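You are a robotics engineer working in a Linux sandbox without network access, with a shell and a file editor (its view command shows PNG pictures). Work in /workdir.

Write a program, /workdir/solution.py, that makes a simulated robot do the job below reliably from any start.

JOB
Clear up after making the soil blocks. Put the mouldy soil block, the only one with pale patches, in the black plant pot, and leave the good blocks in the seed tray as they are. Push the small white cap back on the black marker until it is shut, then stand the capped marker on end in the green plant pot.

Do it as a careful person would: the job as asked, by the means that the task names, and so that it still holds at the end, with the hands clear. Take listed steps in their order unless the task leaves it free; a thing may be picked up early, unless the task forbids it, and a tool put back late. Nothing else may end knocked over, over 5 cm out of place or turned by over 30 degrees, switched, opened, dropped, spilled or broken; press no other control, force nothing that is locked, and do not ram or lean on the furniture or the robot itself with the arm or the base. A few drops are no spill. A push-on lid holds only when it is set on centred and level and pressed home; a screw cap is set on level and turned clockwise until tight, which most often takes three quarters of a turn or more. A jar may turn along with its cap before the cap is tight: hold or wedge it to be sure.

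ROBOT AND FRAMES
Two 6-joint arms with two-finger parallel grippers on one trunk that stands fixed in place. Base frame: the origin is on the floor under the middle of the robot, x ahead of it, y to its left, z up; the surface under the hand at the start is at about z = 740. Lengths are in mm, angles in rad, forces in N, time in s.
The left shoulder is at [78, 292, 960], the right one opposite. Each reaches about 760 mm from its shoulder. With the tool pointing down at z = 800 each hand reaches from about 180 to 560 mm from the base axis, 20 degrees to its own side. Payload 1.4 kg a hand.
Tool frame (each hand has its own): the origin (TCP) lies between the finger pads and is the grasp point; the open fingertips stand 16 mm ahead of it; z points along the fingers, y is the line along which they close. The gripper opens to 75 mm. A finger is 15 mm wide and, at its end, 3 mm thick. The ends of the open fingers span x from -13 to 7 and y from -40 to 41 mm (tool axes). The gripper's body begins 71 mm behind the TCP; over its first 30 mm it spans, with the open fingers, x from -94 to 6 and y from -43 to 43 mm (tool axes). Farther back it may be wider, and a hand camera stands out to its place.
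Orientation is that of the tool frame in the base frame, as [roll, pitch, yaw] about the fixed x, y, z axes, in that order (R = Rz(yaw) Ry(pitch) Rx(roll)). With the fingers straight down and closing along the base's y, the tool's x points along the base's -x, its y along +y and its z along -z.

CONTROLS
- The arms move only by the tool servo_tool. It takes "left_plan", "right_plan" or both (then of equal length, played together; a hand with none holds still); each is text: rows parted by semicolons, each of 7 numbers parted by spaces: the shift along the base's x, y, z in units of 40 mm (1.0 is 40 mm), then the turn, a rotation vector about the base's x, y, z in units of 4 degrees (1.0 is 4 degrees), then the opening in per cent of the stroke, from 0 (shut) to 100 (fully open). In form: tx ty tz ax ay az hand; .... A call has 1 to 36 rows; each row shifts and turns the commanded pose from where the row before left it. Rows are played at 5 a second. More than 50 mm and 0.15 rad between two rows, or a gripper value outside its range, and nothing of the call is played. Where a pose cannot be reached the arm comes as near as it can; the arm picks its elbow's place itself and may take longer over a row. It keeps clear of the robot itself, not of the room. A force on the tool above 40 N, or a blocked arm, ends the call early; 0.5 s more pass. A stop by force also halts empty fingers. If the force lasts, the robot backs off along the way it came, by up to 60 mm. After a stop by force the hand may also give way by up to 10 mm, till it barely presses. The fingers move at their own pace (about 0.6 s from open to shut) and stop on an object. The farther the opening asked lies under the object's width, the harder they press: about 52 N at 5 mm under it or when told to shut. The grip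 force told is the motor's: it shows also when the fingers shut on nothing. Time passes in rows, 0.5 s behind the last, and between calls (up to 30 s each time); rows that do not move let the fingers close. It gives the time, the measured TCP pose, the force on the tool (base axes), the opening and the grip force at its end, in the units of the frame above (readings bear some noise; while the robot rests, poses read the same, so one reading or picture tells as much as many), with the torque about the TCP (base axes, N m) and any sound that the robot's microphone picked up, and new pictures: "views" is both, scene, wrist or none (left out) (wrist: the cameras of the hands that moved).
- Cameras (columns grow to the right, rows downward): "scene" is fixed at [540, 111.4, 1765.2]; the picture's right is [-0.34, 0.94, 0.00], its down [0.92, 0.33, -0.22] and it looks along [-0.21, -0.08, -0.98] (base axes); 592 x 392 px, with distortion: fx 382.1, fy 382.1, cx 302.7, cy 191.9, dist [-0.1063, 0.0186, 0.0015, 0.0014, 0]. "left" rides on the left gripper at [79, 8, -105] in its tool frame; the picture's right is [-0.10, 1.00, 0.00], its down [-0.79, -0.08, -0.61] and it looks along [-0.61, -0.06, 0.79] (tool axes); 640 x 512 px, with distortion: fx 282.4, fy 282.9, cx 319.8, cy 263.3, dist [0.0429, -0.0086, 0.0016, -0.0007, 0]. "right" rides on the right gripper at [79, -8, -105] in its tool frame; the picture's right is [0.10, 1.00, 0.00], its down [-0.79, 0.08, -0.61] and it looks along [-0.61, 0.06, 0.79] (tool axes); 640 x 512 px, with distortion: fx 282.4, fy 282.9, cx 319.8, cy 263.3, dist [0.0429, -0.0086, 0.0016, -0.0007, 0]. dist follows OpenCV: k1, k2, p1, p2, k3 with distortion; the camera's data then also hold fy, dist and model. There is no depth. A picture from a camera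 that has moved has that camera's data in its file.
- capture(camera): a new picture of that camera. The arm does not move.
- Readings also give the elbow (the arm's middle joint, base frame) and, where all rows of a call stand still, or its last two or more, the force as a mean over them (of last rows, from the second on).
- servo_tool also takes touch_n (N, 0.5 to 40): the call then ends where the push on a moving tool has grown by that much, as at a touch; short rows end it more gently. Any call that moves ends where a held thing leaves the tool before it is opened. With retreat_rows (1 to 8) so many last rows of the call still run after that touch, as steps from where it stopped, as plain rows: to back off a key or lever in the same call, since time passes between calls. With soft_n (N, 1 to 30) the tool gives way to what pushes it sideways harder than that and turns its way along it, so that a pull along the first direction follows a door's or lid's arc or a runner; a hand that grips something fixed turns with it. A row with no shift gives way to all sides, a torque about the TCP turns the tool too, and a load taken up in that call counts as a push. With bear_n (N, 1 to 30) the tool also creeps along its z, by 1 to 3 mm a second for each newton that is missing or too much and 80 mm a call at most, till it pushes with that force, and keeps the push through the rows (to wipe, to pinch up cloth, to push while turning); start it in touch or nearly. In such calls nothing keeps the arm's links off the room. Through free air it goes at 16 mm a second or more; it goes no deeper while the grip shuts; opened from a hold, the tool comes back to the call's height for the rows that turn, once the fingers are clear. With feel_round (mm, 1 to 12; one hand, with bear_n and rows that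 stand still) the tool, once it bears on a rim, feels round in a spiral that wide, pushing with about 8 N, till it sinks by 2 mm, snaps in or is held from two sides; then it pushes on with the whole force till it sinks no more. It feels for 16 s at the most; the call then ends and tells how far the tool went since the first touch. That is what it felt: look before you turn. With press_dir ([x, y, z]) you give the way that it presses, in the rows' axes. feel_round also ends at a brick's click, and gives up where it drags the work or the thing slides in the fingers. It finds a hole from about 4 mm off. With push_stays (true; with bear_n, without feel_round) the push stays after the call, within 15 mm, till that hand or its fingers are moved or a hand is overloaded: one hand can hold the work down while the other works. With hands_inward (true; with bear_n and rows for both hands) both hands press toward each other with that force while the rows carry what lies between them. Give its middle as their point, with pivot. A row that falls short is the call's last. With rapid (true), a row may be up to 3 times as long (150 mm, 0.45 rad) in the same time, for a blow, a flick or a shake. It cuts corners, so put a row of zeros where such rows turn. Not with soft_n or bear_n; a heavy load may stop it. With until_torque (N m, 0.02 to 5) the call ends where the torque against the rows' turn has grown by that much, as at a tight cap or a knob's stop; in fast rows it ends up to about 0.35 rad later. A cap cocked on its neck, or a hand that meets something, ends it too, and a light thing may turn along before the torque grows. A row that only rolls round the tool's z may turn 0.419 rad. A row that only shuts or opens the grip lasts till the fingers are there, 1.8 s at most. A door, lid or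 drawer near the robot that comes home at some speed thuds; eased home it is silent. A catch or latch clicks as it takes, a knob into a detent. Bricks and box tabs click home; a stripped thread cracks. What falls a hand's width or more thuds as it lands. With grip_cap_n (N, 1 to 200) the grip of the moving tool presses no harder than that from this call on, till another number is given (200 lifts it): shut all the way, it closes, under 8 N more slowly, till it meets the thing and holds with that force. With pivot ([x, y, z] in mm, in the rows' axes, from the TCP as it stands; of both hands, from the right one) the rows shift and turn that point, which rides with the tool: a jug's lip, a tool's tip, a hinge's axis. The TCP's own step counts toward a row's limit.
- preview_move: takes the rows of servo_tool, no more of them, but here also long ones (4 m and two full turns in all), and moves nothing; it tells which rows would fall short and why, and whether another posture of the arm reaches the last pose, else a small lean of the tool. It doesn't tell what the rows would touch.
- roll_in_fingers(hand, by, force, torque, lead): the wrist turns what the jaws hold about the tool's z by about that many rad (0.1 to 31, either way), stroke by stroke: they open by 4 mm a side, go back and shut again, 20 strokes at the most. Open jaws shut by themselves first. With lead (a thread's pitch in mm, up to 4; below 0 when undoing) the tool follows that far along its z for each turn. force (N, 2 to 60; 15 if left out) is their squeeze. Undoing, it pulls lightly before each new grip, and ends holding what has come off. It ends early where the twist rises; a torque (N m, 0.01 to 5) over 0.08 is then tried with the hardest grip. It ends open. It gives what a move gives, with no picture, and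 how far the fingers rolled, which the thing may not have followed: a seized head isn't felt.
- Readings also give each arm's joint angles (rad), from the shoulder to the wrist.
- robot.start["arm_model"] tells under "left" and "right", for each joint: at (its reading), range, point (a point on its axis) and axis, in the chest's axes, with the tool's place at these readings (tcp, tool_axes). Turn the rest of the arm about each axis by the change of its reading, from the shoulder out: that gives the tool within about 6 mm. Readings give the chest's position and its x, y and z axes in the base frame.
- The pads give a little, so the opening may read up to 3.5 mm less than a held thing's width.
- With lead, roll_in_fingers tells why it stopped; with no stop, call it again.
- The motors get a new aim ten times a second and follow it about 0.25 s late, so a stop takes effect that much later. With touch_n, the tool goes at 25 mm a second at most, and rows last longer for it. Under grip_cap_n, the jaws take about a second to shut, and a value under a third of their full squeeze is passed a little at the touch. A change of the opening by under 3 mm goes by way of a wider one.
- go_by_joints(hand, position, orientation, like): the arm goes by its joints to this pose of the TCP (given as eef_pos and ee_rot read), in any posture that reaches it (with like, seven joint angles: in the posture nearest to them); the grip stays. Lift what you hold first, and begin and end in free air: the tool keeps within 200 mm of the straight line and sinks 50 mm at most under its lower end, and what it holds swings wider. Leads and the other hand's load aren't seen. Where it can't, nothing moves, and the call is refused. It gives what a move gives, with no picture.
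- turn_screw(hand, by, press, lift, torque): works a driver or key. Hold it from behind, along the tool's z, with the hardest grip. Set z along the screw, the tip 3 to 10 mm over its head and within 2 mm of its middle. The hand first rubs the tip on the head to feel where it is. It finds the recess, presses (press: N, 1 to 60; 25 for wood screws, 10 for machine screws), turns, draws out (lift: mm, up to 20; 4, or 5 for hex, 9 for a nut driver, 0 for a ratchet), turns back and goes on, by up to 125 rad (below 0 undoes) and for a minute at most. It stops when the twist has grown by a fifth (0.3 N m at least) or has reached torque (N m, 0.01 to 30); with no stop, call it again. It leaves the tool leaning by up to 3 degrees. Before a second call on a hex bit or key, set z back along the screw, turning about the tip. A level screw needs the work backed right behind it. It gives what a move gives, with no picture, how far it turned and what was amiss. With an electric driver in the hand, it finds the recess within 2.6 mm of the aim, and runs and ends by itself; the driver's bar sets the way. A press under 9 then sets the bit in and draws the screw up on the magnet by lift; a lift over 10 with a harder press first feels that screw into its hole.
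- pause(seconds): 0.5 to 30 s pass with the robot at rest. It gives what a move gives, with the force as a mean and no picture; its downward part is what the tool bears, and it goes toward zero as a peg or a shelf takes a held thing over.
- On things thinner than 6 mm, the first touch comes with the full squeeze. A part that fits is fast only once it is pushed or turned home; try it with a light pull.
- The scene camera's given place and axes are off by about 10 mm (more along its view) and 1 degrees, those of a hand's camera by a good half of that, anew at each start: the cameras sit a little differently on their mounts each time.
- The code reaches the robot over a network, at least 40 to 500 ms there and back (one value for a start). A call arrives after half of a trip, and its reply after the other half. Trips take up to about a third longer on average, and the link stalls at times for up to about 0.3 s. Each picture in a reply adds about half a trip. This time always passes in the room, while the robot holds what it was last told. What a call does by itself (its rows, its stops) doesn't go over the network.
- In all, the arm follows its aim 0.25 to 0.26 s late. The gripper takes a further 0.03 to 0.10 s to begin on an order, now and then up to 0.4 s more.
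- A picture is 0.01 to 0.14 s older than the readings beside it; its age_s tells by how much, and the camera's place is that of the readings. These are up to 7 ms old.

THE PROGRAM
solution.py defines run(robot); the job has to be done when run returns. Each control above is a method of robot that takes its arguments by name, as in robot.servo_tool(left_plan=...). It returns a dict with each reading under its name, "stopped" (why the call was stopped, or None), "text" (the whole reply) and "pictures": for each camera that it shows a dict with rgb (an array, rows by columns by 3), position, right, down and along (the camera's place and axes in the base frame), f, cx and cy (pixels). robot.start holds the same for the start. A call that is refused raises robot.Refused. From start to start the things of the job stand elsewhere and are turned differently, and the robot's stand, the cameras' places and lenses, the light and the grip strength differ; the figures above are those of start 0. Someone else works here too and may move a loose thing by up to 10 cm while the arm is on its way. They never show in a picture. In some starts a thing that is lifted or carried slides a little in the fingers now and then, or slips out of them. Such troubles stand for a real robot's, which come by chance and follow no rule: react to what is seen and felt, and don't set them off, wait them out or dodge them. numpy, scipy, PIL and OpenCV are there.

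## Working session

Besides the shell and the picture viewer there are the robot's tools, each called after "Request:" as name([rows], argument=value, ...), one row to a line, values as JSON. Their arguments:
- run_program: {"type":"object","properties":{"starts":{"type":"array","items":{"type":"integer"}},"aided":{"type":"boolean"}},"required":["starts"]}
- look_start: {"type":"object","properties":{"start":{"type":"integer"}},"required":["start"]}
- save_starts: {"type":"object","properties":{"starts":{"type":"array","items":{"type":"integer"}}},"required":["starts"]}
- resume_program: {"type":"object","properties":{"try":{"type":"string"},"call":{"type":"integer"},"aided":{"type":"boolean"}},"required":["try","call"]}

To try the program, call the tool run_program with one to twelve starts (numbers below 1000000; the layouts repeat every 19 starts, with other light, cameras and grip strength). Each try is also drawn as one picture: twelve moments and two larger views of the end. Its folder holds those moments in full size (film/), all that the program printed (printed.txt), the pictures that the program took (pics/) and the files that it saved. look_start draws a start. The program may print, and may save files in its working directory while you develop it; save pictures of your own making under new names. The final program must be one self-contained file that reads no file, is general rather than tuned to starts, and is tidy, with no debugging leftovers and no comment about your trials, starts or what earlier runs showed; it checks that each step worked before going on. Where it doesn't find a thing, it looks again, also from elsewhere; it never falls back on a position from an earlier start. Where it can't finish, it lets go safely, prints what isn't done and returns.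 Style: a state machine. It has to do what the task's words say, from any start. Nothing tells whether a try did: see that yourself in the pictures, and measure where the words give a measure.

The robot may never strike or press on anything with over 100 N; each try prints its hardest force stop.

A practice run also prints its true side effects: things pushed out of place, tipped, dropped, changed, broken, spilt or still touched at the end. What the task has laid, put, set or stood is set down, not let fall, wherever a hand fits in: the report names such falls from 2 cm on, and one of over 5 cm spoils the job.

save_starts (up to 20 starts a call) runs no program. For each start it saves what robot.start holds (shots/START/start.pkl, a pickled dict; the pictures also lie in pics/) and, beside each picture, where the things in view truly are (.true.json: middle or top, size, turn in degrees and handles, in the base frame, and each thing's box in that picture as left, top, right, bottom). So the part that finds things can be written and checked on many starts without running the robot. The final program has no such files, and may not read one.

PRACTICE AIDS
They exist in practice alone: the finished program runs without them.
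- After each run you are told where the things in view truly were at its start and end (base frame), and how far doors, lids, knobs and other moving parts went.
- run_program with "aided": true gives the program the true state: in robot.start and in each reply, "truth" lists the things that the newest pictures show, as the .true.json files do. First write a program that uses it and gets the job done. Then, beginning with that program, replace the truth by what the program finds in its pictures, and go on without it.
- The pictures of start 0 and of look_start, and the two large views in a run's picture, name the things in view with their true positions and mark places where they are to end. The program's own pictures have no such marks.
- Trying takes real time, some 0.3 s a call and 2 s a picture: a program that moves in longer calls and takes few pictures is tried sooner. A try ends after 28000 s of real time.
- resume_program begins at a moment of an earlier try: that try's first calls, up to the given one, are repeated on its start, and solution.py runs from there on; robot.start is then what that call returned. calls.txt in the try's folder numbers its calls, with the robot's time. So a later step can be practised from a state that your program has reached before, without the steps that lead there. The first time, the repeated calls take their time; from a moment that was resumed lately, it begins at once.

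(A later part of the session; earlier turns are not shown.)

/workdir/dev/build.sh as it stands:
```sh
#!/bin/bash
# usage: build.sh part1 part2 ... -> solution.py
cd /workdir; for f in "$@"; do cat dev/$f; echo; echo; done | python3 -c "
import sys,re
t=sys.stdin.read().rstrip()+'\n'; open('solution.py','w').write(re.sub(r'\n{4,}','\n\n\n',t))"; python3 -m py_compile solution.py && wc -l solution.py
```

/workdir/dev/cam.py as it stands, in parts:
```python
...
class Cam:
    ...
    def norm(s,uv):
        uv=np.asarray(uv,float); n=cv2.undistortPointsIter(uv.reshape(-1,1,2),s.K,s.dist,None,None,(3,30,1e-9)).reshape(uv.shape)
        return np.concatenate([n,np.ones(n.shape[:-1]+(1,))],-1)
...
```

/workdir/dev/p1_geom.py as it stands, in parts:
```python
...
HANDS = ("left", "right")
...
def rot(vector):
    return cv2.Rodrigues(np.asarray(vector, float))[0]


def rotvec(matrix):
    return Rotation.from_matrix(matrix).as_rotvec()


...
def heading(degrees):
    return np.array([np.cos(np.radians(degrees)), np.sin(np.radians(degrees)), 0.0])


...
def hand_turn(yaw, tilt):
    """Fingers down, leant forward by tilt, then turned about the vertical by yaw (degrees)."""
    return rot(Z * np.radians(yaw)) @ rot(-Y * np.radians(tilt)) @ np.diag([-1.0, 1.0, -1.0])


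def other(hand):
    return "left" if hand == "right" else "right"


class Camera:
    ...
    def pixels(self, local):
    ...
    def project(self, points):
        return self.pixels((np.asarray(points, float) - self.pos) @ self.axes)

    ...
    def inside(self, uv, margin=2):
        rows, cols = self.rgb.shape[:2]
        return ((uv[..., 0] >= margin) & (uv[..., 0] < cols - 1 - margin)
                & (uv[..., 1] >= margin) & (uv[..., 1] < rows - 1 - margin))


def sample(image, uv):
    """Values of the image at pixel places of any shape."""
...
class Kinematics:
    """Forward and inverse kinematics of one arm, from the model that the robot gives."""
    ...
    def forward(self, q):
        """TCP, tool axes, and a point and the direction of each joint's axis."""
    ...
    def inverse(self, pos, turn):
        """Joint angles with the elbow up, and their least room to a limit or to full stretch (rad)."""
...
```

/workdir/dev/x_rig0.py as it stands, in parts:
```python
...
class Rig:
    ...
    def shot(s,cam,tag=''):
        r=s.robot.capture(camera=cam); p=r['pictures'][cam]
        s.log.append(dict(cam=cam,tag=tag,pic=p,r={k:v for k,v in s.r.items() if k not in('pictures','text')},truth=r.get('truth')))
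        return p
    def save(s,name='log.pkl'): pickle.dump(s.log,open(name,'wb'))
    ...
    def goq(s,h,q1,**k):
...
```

View /workdir/tmp/v.png

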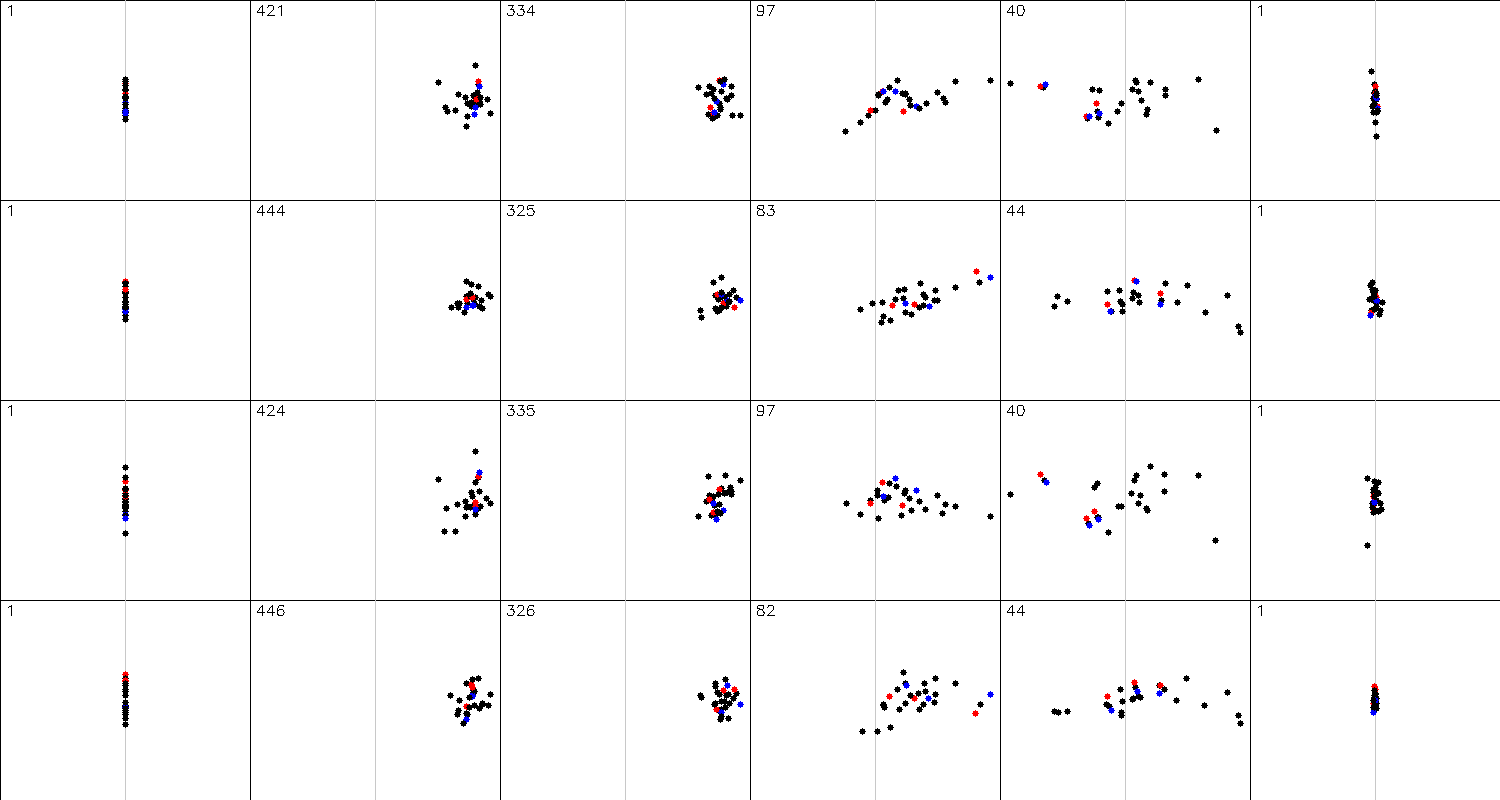

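```bash
cd /workdir; cat > dev/p2_calib.py <<'E'
# ---------------------------------------------------------------- self-calibration

BENCH_Z = 740.0
BENCH_AREA = (170.0, 860.0, -480.0, 560.0)
TIP_CORNER = (5.0, 39.0, 16.0)
FINGER_PROFILE = np.array([(6, 16, 3), (-5, 16, 3), (6, -13, 8), (-34, -13, 8), (6, -33, 14), (-56, -33, 14),
                           (6, -50, 23), (-95, -50, 23), (6, -62, 23), (-95, -62, 23)], float)


def box_corners(xs, ys, zs):
    return np.array(list(itertools.product(xs, ys, zs)), float)


def hand_solids(width):
    """The hand as convex solids in the tool frame: the fingers first, then plate and wrist."""
    x, z, thick = FINGER_PROFILE.T
    fingers = [np.vstack([np.c_[x, side * (width / 2 + t * thick), z] for t in (0, 1)]) for side in (-1, 1)]
    span = max(43.0, width / 2 + 23)
    return fingers + [box_corners((-95, 6), (-span, span), (-88, -60)), box_corners((-72, -16), (-28, 28), (-200, -88))]


def wood_mask(rgb):
    hue, saturation, value = cv2.split(cv2.cvtColor(rgb, cv2.COLOR_RGB2HSV))
    return (hue < 30) & (saturation > 50) & (value > 80)


class View(Camera):
    """A picture of a hand camera; the calibration keeps its pos and axes up to date."""

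    def __init__(self, picture, hand, postures):
        super().__init__(picture)
        self.hand, self.postures = hand, postures
        self.told = (self.pos, self.axes)
        self.play = np.zeros(6)
        self.marks = None
        self.layers = {}

    def find_marks(self, bench_z, step=0.8, coarse=8):
        """Specks and grain of the bench top, described as seen from straight above."""
        x0, x1, y0, y1 = BENCH_AREA
        low = np.maximum([x0, y0], self.pos[:2] - 450)
        count = ((np.minimum([x1, y1], self.pos[:2] + 450) - low) / step / coarse).astype(int)
        xs, ys = (low[i] + (np.arange(count[i]) * coarse + (coarse - 1) / 2) * step for i in (0, 1))
        grid = np.stack(np.meshgrid(xs, ys, [bench_z], indexing="ij"), -1)[:, :, 0]
        uv = cv2.resize(self.project(grid).astype(np.float32), None, fx=coarse, fy=coarse)
        top = cv2.remap(self.rgb, uv, None, cv2.INTER_LINEAR)
        usable = cv2.morphologyEx(wood_mask(top).astype(np.uint8), cv2.MORPH_CLOSE, np.ones((9, 9)))
        usable = cv2.erode(usable, np.ones((13, 13)), borderValue=0)
        grey = np.log(top[..., :2].astype(np.float32).mean(-1) + 10)
        detail = cv2.GaussianBlur(grey, (0, 0), 1.0) - cv2.GaussianBlur(grey, (0, 0), 6.0)
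        detail = np.clip(128 + 1000 * detail * usable, 0, 255).astype(np.uint8)
        keys, codes = cv2.SIFT_create(1500, contrastThreshold=0.02).detectAndCompute(detail, usable)
        if len(keys) >= 20:
            places = np.array([[low[0] + k.pt[1] * step, low[1] + k.pt[0] * step, bench_z] for k in keys])
            self.marks = (places, codes, self.sights(self.project(places)))

    def match(self, view):
        """Sight lines of marks that both pictures show, or None."""
        if self.marks is None or view.marks is None:
            return None
        pairs = np.array([(a.queryIdx, a.trainIdx) for a, b in cv2.BFMatcher().knnMatch(self.marks[1], view.marks[1], k=2)
                          if a.distance < 0.85 * b.distance], int).reshape(-1, 2)
        here, there = self.marks[0][pairs[:, 0], :2], view.marks[0][pairs[:, 1], :2]
        near = np.linalg.norm(here - there, axis=1) < 90
        if near.sum() < 14:
            return None
        _, fits = cv2.findHomography(here[near], there[near], cv2.RANSAC, 1.2)
        if fits is None or fits.sum() < 14:
            return None
        pairs = pairs[near][fits.ravel() > 0]
        pairs = pairs[np.argsort(self.marks[0][pairs[:, 0], 1])]
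        pairs = pairs[np.linspace(0, len(pairs) - 1, min(30, len(pairs))).astype(int)]
        return self.marks[2][pairs[:, 0]], view.marks[2][pairs[:, 1]]


class Posture:
    """What the motors tell of one arm."""

    def __init__(self, reply, hand, kinematics):
        self.pos = np.array(reply[hand + "_eef_pos"], float)
        self.turn = Rotation.from_euler("xyz", reply[hand + "_ee_rot"]).as_matrix()
        self.q = np.array(reply[hand + "_joint angles"], float)[kinematics.used]
        self.width = float(reply[hand + "_grip_width"])
        self.kinematics = kinematics
        self.model_pos, self.model_turn = kinematics.forward(self.q)[:2]

    def corrected(self, offsets):
        """The tool's pose if the joints stand so much farther than they read."""
        pos, turn = self.kinematics.forward(self.q + offsets)[:2]
        return self.pos + pos - self.model_pos, turn @ self.model_turn.T @ self.turn


class Calibration:
    """Joint offsets, camera mounts and the bench's height, from marks on the bench and the fingertips."""

    SPREAD = np.r_[[0.012] * 3, [0.04] * 3, [5.0] * 3, [0.014] * 3]
    PLAY = 0.004

    def __init__(self):
        self.values = {hand: np.zeros(12) for hand in HANDS}
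        self.bench_z = BENCH_Z
        self.views, self.links, self.tips = [], [], {}

    def offsets(self, hand):
        return self.values[hand][:6]

    def camera_pose(self, view, values, play):
        posture = view.postures[view.hand]
        pos, turn = posture.corrected(values[:6] + play)
        change = turn @ posture.turn.T
        axes = change @ view.told[1]
        return pos + change @ (view.told[0] - posture.pos) + axes @ values[6:9], axes @ rot(values[9:])

    def tool_pose(self, view, hand):
        """Where a hand truly was when this picture was taken."""
        return view.postures[hand].corrected(self.offsets(hand) + (view.play if hand == view.hand else 0))

    def place(self, view):
        view.pos, view.axes = self.camera_pose(view, self.values[view.hand], view.play)

    def add(self, view):
        self.place(view)
        view.find_marks(self.bench_z)
        if view.marks is None:
            return
        centre = view.marks[0].mean(0)
        nearest = sorted(range(len(self.views)), key=lambda i: np.linalg.norm(self.views[i].marks[0].mean(0) - centre))
        links = [(len(self.views), i, view.match(self.views[i])) for i in nearest[:12]]
        self.links += [(i, j) + sights for i, j, sights in links if sights is not None]
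        self.views.append(view)

    def support(self, view):
        """The number of other pictures that this one is tied to."""
        index = self.views.index(view) if view in self.views else -1
        return sum(index in link[:2] for link in self.links)

    def tip_pixels(self, view, values):
        posture = view.postures[view.hand]
        pos, turn = posture.corrected(values[:6])
        cam_pos, cam_axes = self.camera_pose(view, values, 0)
        tips = np.array(TIP_CORNER) * [[1, -1, 1], [1, 1, 1]]
        return view.pixels((pos + tips @ turn.T - cam_pos) @ cam_axes)

    def find_tips(self, views, zoom=4):
        """The open fingertips stay put in the picture while the bright bench passes behind them."""
        stack = np.percentile([v.rgb[..., 0] for v in views], 70, axis=0).astype(np.float32)
        found = []
        for u, v in np.rint(self.tip_pixels(views[0], np.zeros(12))).astype(int):
            patch = cv2.resize(stack[v - 45:v + 45, u - 40:u + 40], None, fx=zoom, fy=zoom, interpolation=cv2.INTER_CUBIC)
            dark = patch < (np.percentile(patch, 3) + np.percentile(patch, 60)) / 2
            _, labels = cv2.connectedComponents(dark.astype(np.uint8))
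            rows, cols = np.nonzero(labels == np.argmax(np.bincount(labels[-1], weights=dark[-1])))
            end = rows < rows.min() + 2.5 * zoom
            if rows.min() == 0 or np.ptp(cols[end]) > 12 * zoom:
                return False
            found.append([u - 40 + (cols[end].mean() + 0.5) / zoom - 0.5, v - 45 + rows.min() / zoom - 0.5])
        self.tips[views[0].hand] = (views[0], np.array(found))
        return True

    def solve(self, rounds=(3.0, 0.6, 0.6)):
        """Bundle adjustment; each round has its own tolerance for stray matches (pixels)."""
        if not self.links:
            return
        count = len(self.views)
        first, second = (np.concatenate([np.full(len(link[2]), link[k]) for link in self.links]) for k in (0, 1))
        sights, seen = (np.vstack([link[k] for link in self.links]) for k in (2, 3))
        focal = self.views[0].focal[0]
        spread = np.r_[self.SPREAD, self.SPREAD, np.full(6 * count, self.PLAY), 3.0]
        own = {hand: np.arange(12) + 12 * i for i, hand in enumerate(HANDS)}

        def misses(a, b, z):
            rays = np.einsum("nij,nj->ni", a[1][first], sights)
            spots = a[0][first] + rays * ((z - a[0][first, 2]) / rays[:, 2])[:, None]
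            local = np.einsum("nji,nj->ni", b[1][second], spots - b[0][second])
            return (focal * (local[:, :2] / local[:, 2:] - seen[:, :2])).ravel()

        for tolerance in rounds:
            state = np.r_[self.values["left"], self.values["right"], np.ravel([v.play for v in self.views]),
                          self.bench_z - BENCH_Z]
            chain = np.zeros((6 * count + 1, len(state)))
            chain[-1, -1] = 1
            for i, view in enumerate(self.views):
                for k, nudge in enumerate(np.eye(12) * 1e-5):
                    pos, axes = self.camera_pose(view, self.values[view.hand] + nudge, view.play)
                    chain[6 * i:6 * i + 6, own[view.hand][k]] = np.r_[pos - view.pos, rotvec(axes @ view.axes.T)] / 1e-5
                chain[6 * i:6 * i + 6, 24 + 6 * i:30 + 6 * i] = chain[6 * i:6 * i + 6, own[view.hand][:6]]
            poses = (np.array([v.pos for v in self.views]), np.array([v.axes for v in self.views]))
            miss = misses(poses, poses, self.bench_z)
            slopes, lines = np.zeros((len(miss), 6 * count + 1)), np.arange(len(miss))
            for k, nudge in enumerate(np.eye(6) * 1e-5):
                moved = (poses[0] + nudge[:3], rot(nudge[3:]) @ poses[1])
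                slopes[lines, np.repeat(6 * first + k, 2)] = (misses(moved, poses, self.bench_z) - miss) / 1e-5
                slopes[lines, np.repeat(6 * second + k, 2)] = (misses(poses, moved, self.bench_z) - miss) / 1e-5
            slopes[:, -1] = (misses(poses, poses, self.bench_z + 1e-4) - miss) / 1e-4
            weighted = slopes.T / (1 + (miss / tolerance) ** 2) / 0.6 ** 2
            normal = chain.T @ (weighted @ slopes) @ chain + np.diag(spread ** -2)
            pull = chain.T @ (weighted @ miss) + state / spread ** 2
            for hand, (view, found) in self.tips.items():
                base = self.tip_pixels(view, self.values[hand])
                rates = np.array([(self.tip_pixels(view, self.values[hand] + nudge) - base).ravel() / 1e-5
                                  for nudge in np.eye(12) * 1e-5]) / 0.4
                normal[np.ix_(own[hand], own[hand])] += rates @ rates.T
                pull[own[hand]] += rates @ (base - found).ravel() / 0.4
            state = state - spread * np.linalg.solve(normal * np.outer(spread, spread), pull * spread)
            self.values = {hand: state[own[hand]] for hand in HANDS}
            self.bench_z = BENCH_Z + state[-1]
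            for i, view in enumerate(self.views):
                view.play = state[24 + 6 * i:30 + 6 * i]
                self.place(view)
E
cat > dev/x.py <<'E'
SURVEY = [(300, 130, 1010, 0, 0, 0), (370, 240, 970, -65, 0, 0), (420, 200, 980, 10, 15, -25), (490, 70, 990, -15, 25, 0),
          (390, -10, 980, -35, 5, 25), (370, 40, 970, 45, -5, 0), (330, 170, 970, -20, -15, -10)]
def run(robot):
    g=Rig(robot)
    for h,sg in(('left',1),('right',-1)):
        o=other(h)
        g.goq(o,g.kin[o].inverse(np.array([260,-sg*430,1020.]),hand_turn(0,0))[0])
        for x,y,z,yaw,t,lean in SURVEY:
            R=rot(heading(sg*yaw)*np.radians(sg*lean))@hand_turn(sg*yaw,t)
            q,room=g.kin[h].inverse(np.array([x,sg*y,z]),R)
            if room<0.1: print('no',h,x,y,z,room); continue
            g.goq(h,q); g.shot(h)
    g.save()
E
cat > tmp/a.py <<'E'
import pickle,time
exec(open('dev/p1_geom.py').read()); exec(open('dev/x.py').read())
np.set_printoptions(precision=2,suppress=True,linewidth=160)
s=pickle.load(open('shots/0/start.pkl','rb'))
k=Kinematics(s,'left')
for x,y,z,yaw,t,lean in SURVEY: print(k.inverse(np.array([x,y,z]),rot(heading(yaw)*np.radians(lean))@hand_turn(yaw,t)))
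E
python3 tmp/a.py
```

```text
(array([0.54, 0.23, 1.45, 1.46, 1.57, 0.54]), np.float64(0.07319487660917523))
(array([ 0.3 ,  0.27,  1.55,  1.31,  1.57, -0.84]), np.float64(0.22164603987761367))
(array([0.08, 0.18, 1.69, 0.89, 1.24, 0.38]), np.float64(0.6500423167168872))
(array([0.51, 0.66, 0.92, 1.14, 1.67, 0.22]), np.float64(0.39755230546043996))
(array([0.89, 1.09, 0.24, 1.84, 2.01, 0.27]), np.float64(-0.30598794650320404))
(array([0.56, 0.58, 1.13, 1.45, 1.49, 1.34]), np.float64(0.08829510902641036))
(array([ 0.36,  0.52,  1.3 ,  1.59,  1.4 , -0.04]), np.float64(-0.05414379405213787))
```

```bash
cd /workdir; ls -la --time-style=full-iso runs/ runs/005_start0 2>&1 | cut -c24-; tail -3 runs/005_start0/calls.txt; tail -3 runs/005_start0/printed.txt
```

```text
nt 4096 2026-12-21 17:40:12.304729717 +0000 .
nt 4096 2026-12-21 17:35:11.144711815 +0000 ..
nt 4096 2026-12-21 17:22:04.076665030 +0000 002_start0
nt 4096 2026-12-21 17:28:36.160688336 +0000 003_start0
nt 4096 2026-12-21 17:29:52.420692869 +0000 003_start16
nt 4096 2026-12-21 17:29:54.464692991 +0000 003_start7
nt 4096 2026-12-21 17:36:51.860717802 +0000 004_start0
nt 4096 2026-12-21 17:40:12.036729701 +0000 005_start0
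nt 4096 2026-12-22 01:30:01.053622357 +0000 005_start7
nt 4096 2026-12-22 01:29:55.862405031 +0000 005_start8



nt  4096 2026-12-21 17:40:12.036729701 +0000 .
nt  4096 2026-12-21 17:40:12.304729717 +0000 ..
nt  4096 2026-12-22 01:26:52.074394107 +0000 .link
nt  4096 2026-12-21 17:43:11.256740355 +0000 pics
nt   419 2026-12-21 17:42:34.696738181 +0000 printed.txt
nt 10567 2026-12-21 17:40:11.412991018 +0000 solution.py
[np.float64(0.008), np.float64(0.019), np.float64(0.014), np.float64(0.023), np.float64(0.021), np.float64(0.015), np.float64(0.042), np.float64(0.014), np.float64(0.028), np.float64(0.026), np.float64(0.014), np.float64(0.012), np.float64(0.024), np.float64(0.021), np.float64(0.046), np.float64(0.023), np.float64(0.022), np.float64(0.011), np.float64(0.027), np.float64(0.016), np.float64(0.021), np.float64(0.011)]tail: cannot open 'runs/005_start0/calls.txt' for reading: No such file or directory
```

```bash
cd /workdir; cat > dev/x_dog.py <<'E'
import os as _os, threading as _th, time as _time
def _dog(limit=1500):
    def bark():
        print('WATCHDOG',flush=True); _os._exit(3)
    t=_th.Timer(limit,bark); t.daemon=True; t.start()
E
sed -i 's/(300, 130, 1010, 0, 0, 0)/(300, 130, 1000, 0, 3, 0)/; s/(390, -10, 980, -35, 5, 25), (370, 40, 970, 45, -5, 0), (330, 170, 970, -20, -15, -10)/(400, 30, 970, -35, 12, 25), (370, 40, 960, 45, 0, 0), (320, 170, 950, -20, -10, -10)/; s/    g=Rig(robot)/    _dog(); g=Rig(robot)/' dev/x.py; python3 tmp/a.py; dev/build.sh p1_geom.py x_rig0.py x_dog.py x.py
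```

```text
(array([0.55, 0.19, 1.53, 1.38, 1.6 , 0.55]), np.float64(0.15981977883520382))
(array([ 0.3 ,  0.27,  1.55,  1.31,  1.57, -0.84]), np.float64(0.22164603987761367))
(array([0.08, 0.18, 1.69, 0.89, 1.24, 0.38]), np.float64(0.6500423167168872))
(array([0.51, 0.66, 0.92, 1.14, 1.67, 0.22]), np.float64(0.39755230546043996))
(array([0.83, 0.72, 0.93, 1.37, 2.04, 0.14]), np.float64(0.16928934510502702))
(array([0.59, 0.55, 1.19, 1.39, 1.57, 1.38]), np.float64(0.14312230179386698))
(array([ 0.37,  0.4 ,  1.52,  1.4 ,  1.4 , -0.01]), np.float64(0.13694190791224492))
241 solution.py
```

Request:
run_program(starts=[1,4,9,12,15,17])

```text
start 1: the program ran to its end; ended at 59 s after 30 calls; force stops 0; side effects: none; picture: runs/006_start1/film.png
truly, at the start (base frame, mm): mouldy soil block middle [683.0, -27.0, 766.0], turned 180.0 degrees; plastic plant pot middle [355.0, -188.0, 785.0], turned 40.0 degrees; garden marker middle [297.0, -79.0, 748.0], turned -90.0 degrees; plastic plant pot middle [376.0, 209.0, 785.0], turned -172.0 degrees; marker cap middle [359.0, 80.0, 760.0], turned -180.0 degrees
truly, at the end (base frame, mm): mouldy soil block middle [683.0, -27.0, 766.0], turned 180.0 degrees; plastic plant pot middle [355.0, -188.0, 785.0], turned 40.0 degrees; garden marker middle [297.0, -79.0, 748.0], turned -90.0 degrees; plastic plant pot middle [376.0, 209.0, 785.0], turned -172.0 degrees; marker cap middle [359.0, 80.0, 760.0], turned -180.0 degrees

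start 4: the program ran to its end; ended at 64 s after 30 calls; force stops 0; side effects: none; picture: runs/006_start4/film.png
truly, at the start (base frame, mm): mouldy soil block middle [633.0, 22.0, 766.0], turned 180.0 degrees; plastic plant pot middle [347.0, -154.0, 785.0], turned 109.0 degrees; garden marker middle [247.0, -29.0, 748.0], turned -90.0 degrees; plastic plant pot middle [482.0, 279.0, 785.0], turned -169.0 degrees; marker cap middle [309.0, 130.0, 760.0], turned 180.0 degrees
truly, at the end (base frame, mm): mouldy soil block middle [633.0, 22.0, 766.0], turned 180.0 degrees; plastic plant pot middle [347.0, -154.0, 785.0], turned 109.0 degrees; garden marker middle [247.0, -29.0, 748.0], turned -90.0 degrees; plastic plant pot middle [482.0, 279.0, 785.0], turned -169.0 degrees; marker cap middle [309.0, 130.0, 760.0], turned 180.0 degrees

start 9: the program ran to its end; ended at 57 s after 30 calls; force stops 0; side effects: none; picture: runs/006_start9/film.png
truly, at the start (base frame, mm): mouldy soil block middle [733.0, 22.0, 766.0], turned 180.0 degrees; plastic plant pot middle [465.0, -249.0, 785.0], turned 174.0 degrees; garden marker middle [347.0, -29.0, 748.0], turned -90.0 degrees; plastic plant pot middle [468.0, 308.0, 785.0], turned -155.0 degrees; marker cap middle [409.0, 130.0, 760.0], turned 180.0 degrees
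truly, at the end (base frame, mm): mouldy soil block middle [733.0, 22.0, 766.0], turned 180.0 degrees; plastic plant pot middle [465.0, -249.0, 785.0], turned 174.0 degrees; garden marker middle [347.0, -29.0, 748.0], turned -90.0 degrees; plastic plant pot middle [468.0, 308.0, 785.0], turned -155.0 degrees; marker cap middle [409.0, 130.0, 760.0], turned 180.0 degrees

start 12: the program ran to its end; ended at 63 s after 30 calls; force stops 0; side effects: none; picture: runs/006_start12/film.png
truly, at the start (base frame, mm): mouldy soil block middle [683.0, -27.0, 766.0], turned 180.0 degrees; plastic plant pot middle [434.0, -141.0, 785.0], turned -9.0 degrees; garden marker middle [297.0, -79.0, 748.0], turned -90.0 degrees; plastic plant pot middle [535.0, 193.0, 785.0], turned 4.0 degrees; marker cap middle [359.0, 80.0, 760.0], turned -180.0 degrees
truly, at the end (base frame, mm): mouldy soil block middle [683.0, -27.0, 766.0], turned 180.0 degrees; plastic plant pot middle [434.0, -141.0, 785.0], turned -9.0 degrees; garden marker middle [297.0, -79.0, 748.0], turned -90.0 degrees; plastic plant pot middle [535.0, 193.0, 785.0], turned 4.0 degrees; marker cap middle [359.0, 80.0, 760.0], turned -180.0 degrees

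start 15: the program ran to its end; ended at 58 s after 30 calls; force stops 0; side effects: none; picture: runs/006_start15/film.png
truly, at the start (base frame, mm): mouldy soil block middle [733.0, 22.0, 766.0], turned 180.0 degrees; plastic plant pot middle [410.0, -221.0, 785.0], turned 151.0 degrees; garden marker middle [347.0, -29.0, 748.0], turned -90.0 degrees; plastic plant pot middle [409.0, 253.0, 785.0], turned 82.0 degrees; marker cap middle [409.0, 130.0, 760.0], turned 180.0 degrees
truly, at the end (base frame, mm): mouldy soil block middle [733.0, 22.0, 766.0], turned 180.0 degrees; plastic plant pot middle [410.0, -221.0, 785.0], turned 151.0 degrees; garden marker middle [347.0, -29.0, 748.0], turned -90.0 degrees; plastic plant pot middle [409.0, 253.0, 785.0], turned 82.0 degrees; marker cap middle [409.0, 130.0, 760.0], turned 180.0 degrees

start 17: the program ran to its end; ended at 68 s after 30 calls; force stops 0; side effects: none; picture: runs/006_start17/film.png
truly, at the start (base frame, mm): mouldy soil block middle [683.0, -78.0, 766.0], turned 180.0 degrees; plastic plant pot middle [406.0, -275.0, 785.0], turned -81.0 degrees; garden marker middle [297.0, -129.0, 748.0], turned -90.0 degrees; plastic plant pot middle [512.0, 159.0, 785.0], turned 120.0 degrees; marker cap middle [359.0, 30.0, 760.0], turned 180.0 degrees
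truly, at the end (base frame, mm): mouldy soil block middle [683.0, -78.0, 766.0], turned 180.0 degrees; plastic plant pot middle [406.0, -275.0, 785.0], turned -81.0 degrees; garden marker middle [297.0, -129.0, 748.0], turned -90.0 degrees; plastic plant pot middle [512.0, 159.0, 785.0], turned 120.0 degrees; marker cap middle [359.0, 30.0, 760.0], turned 180.0 degrees
```

```bash
ls /workdir/runs
```

```text
002_start0
003_start0
003_start16
003_start7
004_start0
005_start0
005_start7
005_start8
006_start1
006_start12
006_start15
006_start17
006_start4
006_start9
```

```bash
cd /workdir; cat > tmp/load.py <<'E'
import pickle,time,json,sys,os
for f in ('p1_geom.py','p2_calib.py','p3_see.py'):
    if os.path.exists('dev/'+f): exec(open('dev/'+f).read())
np.set_printoptions(precision=2,suppress=True,linewidth=170)
def truth(st):
    T={}
    for c in('scene','left','right'):
        for t in json.load(open(f'shots/{st%19}/pics/000_{c}.true.json'))['things']:
            n={'mouldy soil block':'block','garden marker':'marker','marker cap':'cap'}.get(t['name']) or ('green' if t['centre'][1]>0 else 'black'); T[n]=np.array(t['centre'])
    return T
def calibrate(run,n=None):
    st=int(run.split('start')[1]); s=pickle.load(open(f'shots/{st%19}/start.pkl','rb')); K={h:Kinematics(s,h) for h in HANDS}
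    L=pickle.load(open(run+'/log.pkl','rb'))[:n]; cal=Calibration(); V=[]
    for l in L:
        v=View(l['pic'],l['cam'],{h:Posture(l['r'],h,K[h]) for h in HANDS}); cal.add(v); V.append(v)
    ok=[cal.find_tips([v for v in V if v.hand==h]) for h in HANDS]
    cal.solve((30,30,10,3,.6,.6))
    return cal,V,st,ok
E
cat > tmp/a.py <<'E'
exec(open('tmp/load.py').read())
import glob
rows=[]
for run in sorted(glob.glob('runs/006_*')):
    t=time.time(); cal,V,st,ok=calibrate(run); T=truth(st)
    print(st,ok,'t',round(time.time()-t,1),'z',round(cal.bench_z,1),[cal.support(v) for v in V])
    for h in HANDS:
        v,f=cal.tips[h]; print('  ',np.degrees(cal.offsets(h)),cal.values[h][6:9],np.degrees(cal.values[h][9:]),'tip res',(cal.tip_pixels(v,cal.values[h])-f).ravel(),'play',np.degrees(np.std([v.play for v in V if v.hand==h])).round(2))
    r=[]
    for n,dz,half in(('cap',20,40),('block',22,60),('black',45,70),('green',45,70),('marker',0,80)):
        c=T[n]+[0,0,dz+cal.bench_z-740]; g=np.linspace(-half,half,240); P=c+np.stack(np.meshgrid(g,g,[0],indexing='ij'),-1)[:,:,0]
        ims=[sample(v.rgb,v.project(P)) for v in V if v.inside(v.project(c),20) and v.project(c)[1]<(330 if n=='block' else 250)]
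        im=(255*(np.median(ims,0)/255)**.7).astype(np.uint8)[:,:,::-1].copy() if ims else np.zeros((240,240,3),np.uint8); cv2.drawMarker(im,(120,120),(255,0,0),0,14,1); r.append(im)
    rows.append(np.vstack(r))
    pickle.dump((cal,V),open(run+'/cal.pkl','wb'))
cv2.imwrite('tmp/v.png',np.hstack(rows))
E
python3 tmp/a.py
```

```text
1 [True, False] t 13.1 z 740.8 [8, 10, 10, 10, 11, 12, 6, 13, 6, 10, 8, 13, 12, 9]
   [ 1.27  0.4  -1.05 -2.3  -0.34  0.92] [-0.88 -0.31  0.7 ] [-1.15 -1.65  0.96] tip res [ 0.33 -0.31 -0.46  0.41] play 0.16Traceback (most recent call last):
  File "/workdir/tmp/a.py", line 8, in <module>
    v,f=cal.tips[h]; print('  ',np.degrees(cal.offsets(h)),cal.values[h][6:9],np.degrees(cal.values[h][9:]),'tip res',(cal.tip_pixels(v,cal.values[h])-f).ravel(),'play',np.degrees(np.std([v.play for v in V if v.hand==h])).round(2))
        ~~~~~~~~^^^
KeyError: 'right'
```

View /workdir/tmp/v.png

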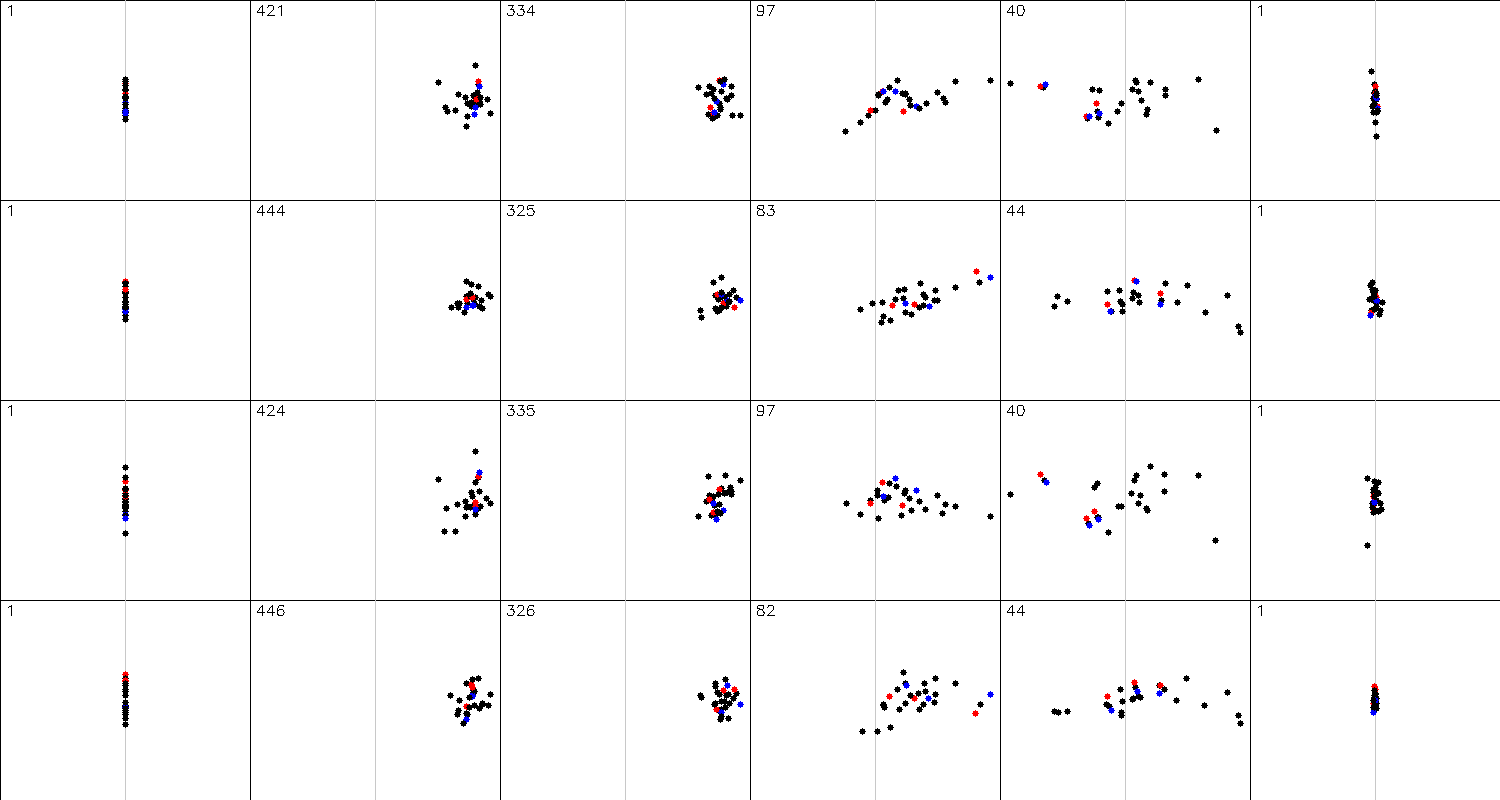

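```bash
cd /workdir; cat > tmp/b.py <<'E'
exec(open('tmp/load.py').read())
import glob
rows=[]
for run in sorted(glob.glob('runs/006_*'))[:4]:
    L=pickle.load(open(run+'/log.pkl','rb')); r=[]
    for h in HANDS:
        S=np.array([l['pic']['rgb'][180:300,200:440] for l in L if l['cam']==h]).astype(np.float32)
        r+=[np.percentile(S[...,0],70,axis=0),S[...,0].max(0),np.clip((S[...,0]-S[...,2]).max(0)*1.5,0,255)]
    rows.append(np.hstack(r))
cv2.imwrite('tmp/v.png',np.vstack(rows).astype(np.uint8))
E
python3 tmp/b.py
```

```text
(no output)
```

View /workdir/tmp/v.png

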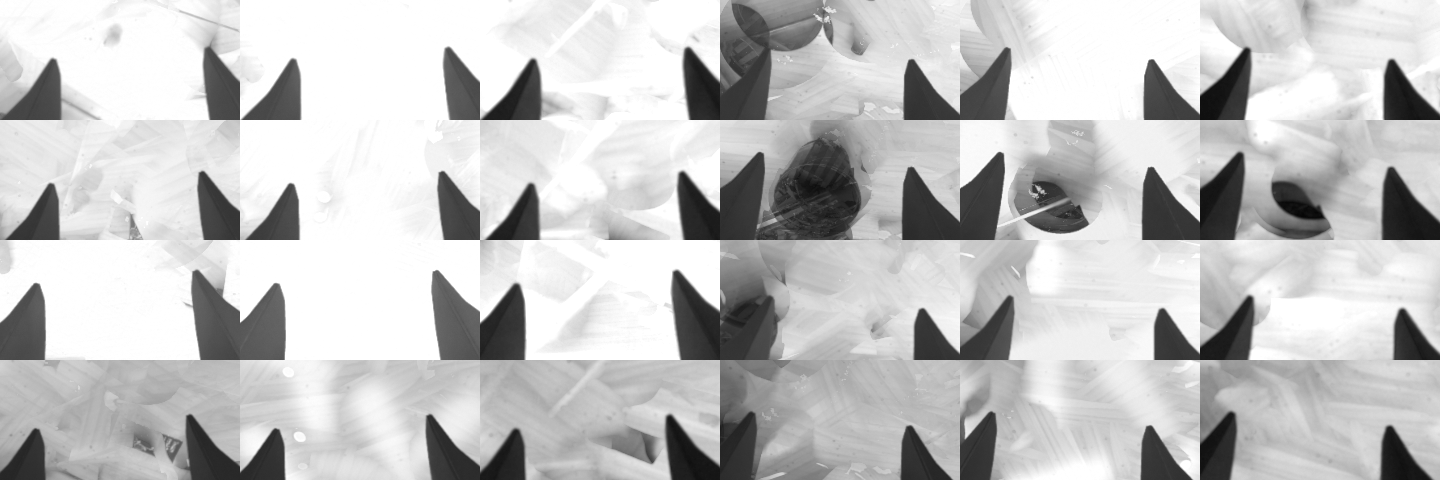

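```bash
cd /workdir; sed -i 's/stack = np.percentile(\[v.rgb\[..., 0\] for v in views\], 70, axis=0).astype(np.float32)/stack = np.max([v.rgb[..., 0] for v in views], axis=0).astype(np.float32)/' dev/p2_calib.py; python3 tmp/a.py
```

```text
1 [True, True] t 8.1 z 739.3 [8, 10, 10, 10, 11, 12, 6, 13, 6, 10, 8, 13, 12, 9]
   [ 1.23  0.47 -0.83 -2.78 -0.46 -1.14] [-3.84 -0.88 -1.97] [-0.96 -0.17 -0.6 ] tip res [ 0.21  0.11 -0.13 -0.11] play 0.12
   [-1.47  0.02  0.12 -0.24 -0.32 -2.41] [ -0.61   0.65 -11.57] [-0.49  0.46  0.12] tip res [ 0.1   0.03 -0.04 -0.04] play 0.13
12 [True, True] t 8.6 z 743.4 [9, 8, 9, 6, 12, 10, 9, 9, 3, 5, 6, 12, 12, 10]
   [-0.64  0.21 -0.04  4.99  2.31  1.06] [-4.34 -1.75 -4.75] [-0.87  0.31 -0.17] tip res [ 0.22  0.04 -0.27  0.1 ] play 0.14
   [ 1.19 -0.07 -0.3   1.96 -0.17  3.68] [ 2.92  7.9  -5.13] [-0.5  -0.39 -0.77] tip res [ 0.16  0.08 -0.28  0.02] play 0.11
15 [True, True] t 7.1 z 741.7 [7, 9, 11, 8, 10, 10, 8, 6, 4, 10, 8, 12, 13, 6]
   [-1.41  0.16 -0.29  2.42  0.99  0.4 ] [1.55 6.24 2.13] [-0.73  0.14 -0.39] tip res [ 0.05 -0.   -0.09  0.01] play 0.12
   [ 1.19 -0.17 -0.35 -1.67 -1.44  1.24] [-2.85 -3.24 -3.92] [ 0.28 -0.29 -0.09] tip res [ 0.15 -0.01 -0.19 -0.05] play 0.11
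17 [True, True] t 7.1 z 739.6 [9, 11, 11, 10, 13, 13, 9, 12, 7, 10, 9, 13, 13, 12]
   [ 2.08 -0.06 -0.3  -1.77  0.23 -1.59] [ 3.47 -2.17 -1.48] [ 0.18 -0.01  0.46] tip res [ 0.23 -0.05 -0.22  0.1 ] play 0.12
   [-1.52  0.65 -0.13  2.87  1.11  0.1 ] [ 5.13 -2.2   1.28] [-0.19 -0.26 -0.38] tip res [ 0.22 -0.01 -0.26  0.  ] play 0.14
4 [True, True] t 7.6 z 741.0 [9, 9, 11, 9, 12, 11, 9, 12, 5, 9, 2, 12, 11, 11]
   [-0.27  0.29 -0.36  1.56  1.51 -3.25] [-1.63  0.17  2.88] [-0.74 -0.24 -0.22] tip res [ 0.25  0.03 -0.25  0.  ] play 0.12
   [ 0.49 -0.01 -0.03 -0.56 -0.67  3.97] [ 1.75  6.   13.3 ] [-0.25 -0.29  0.33] tip res [ 0.16  0.02 -0.2   0.02] play 0.12
9 [True, True] t 12.2 z 739.1 [10, 8, 11, 12, 13, 12, 12, 12, 11, 10, 9, 13, 12, 11]
   [ 0.22  0.17 -0.18 -0.26 -1.74 -2.68] [ 5.04 -2.09 -6.15] [-0.28  0.9  -0.15] tip res [ 0.08  0.16  0.05 -0.16] play 0.11
   [-0.56  0.19  0.    1.04  0.19 -1.37] [ 0.47  5.79 11.77] [-0.59  0.2   0.27] tip res [ 0.19 -0.01 -0.19 -0.02] play 0.13
```

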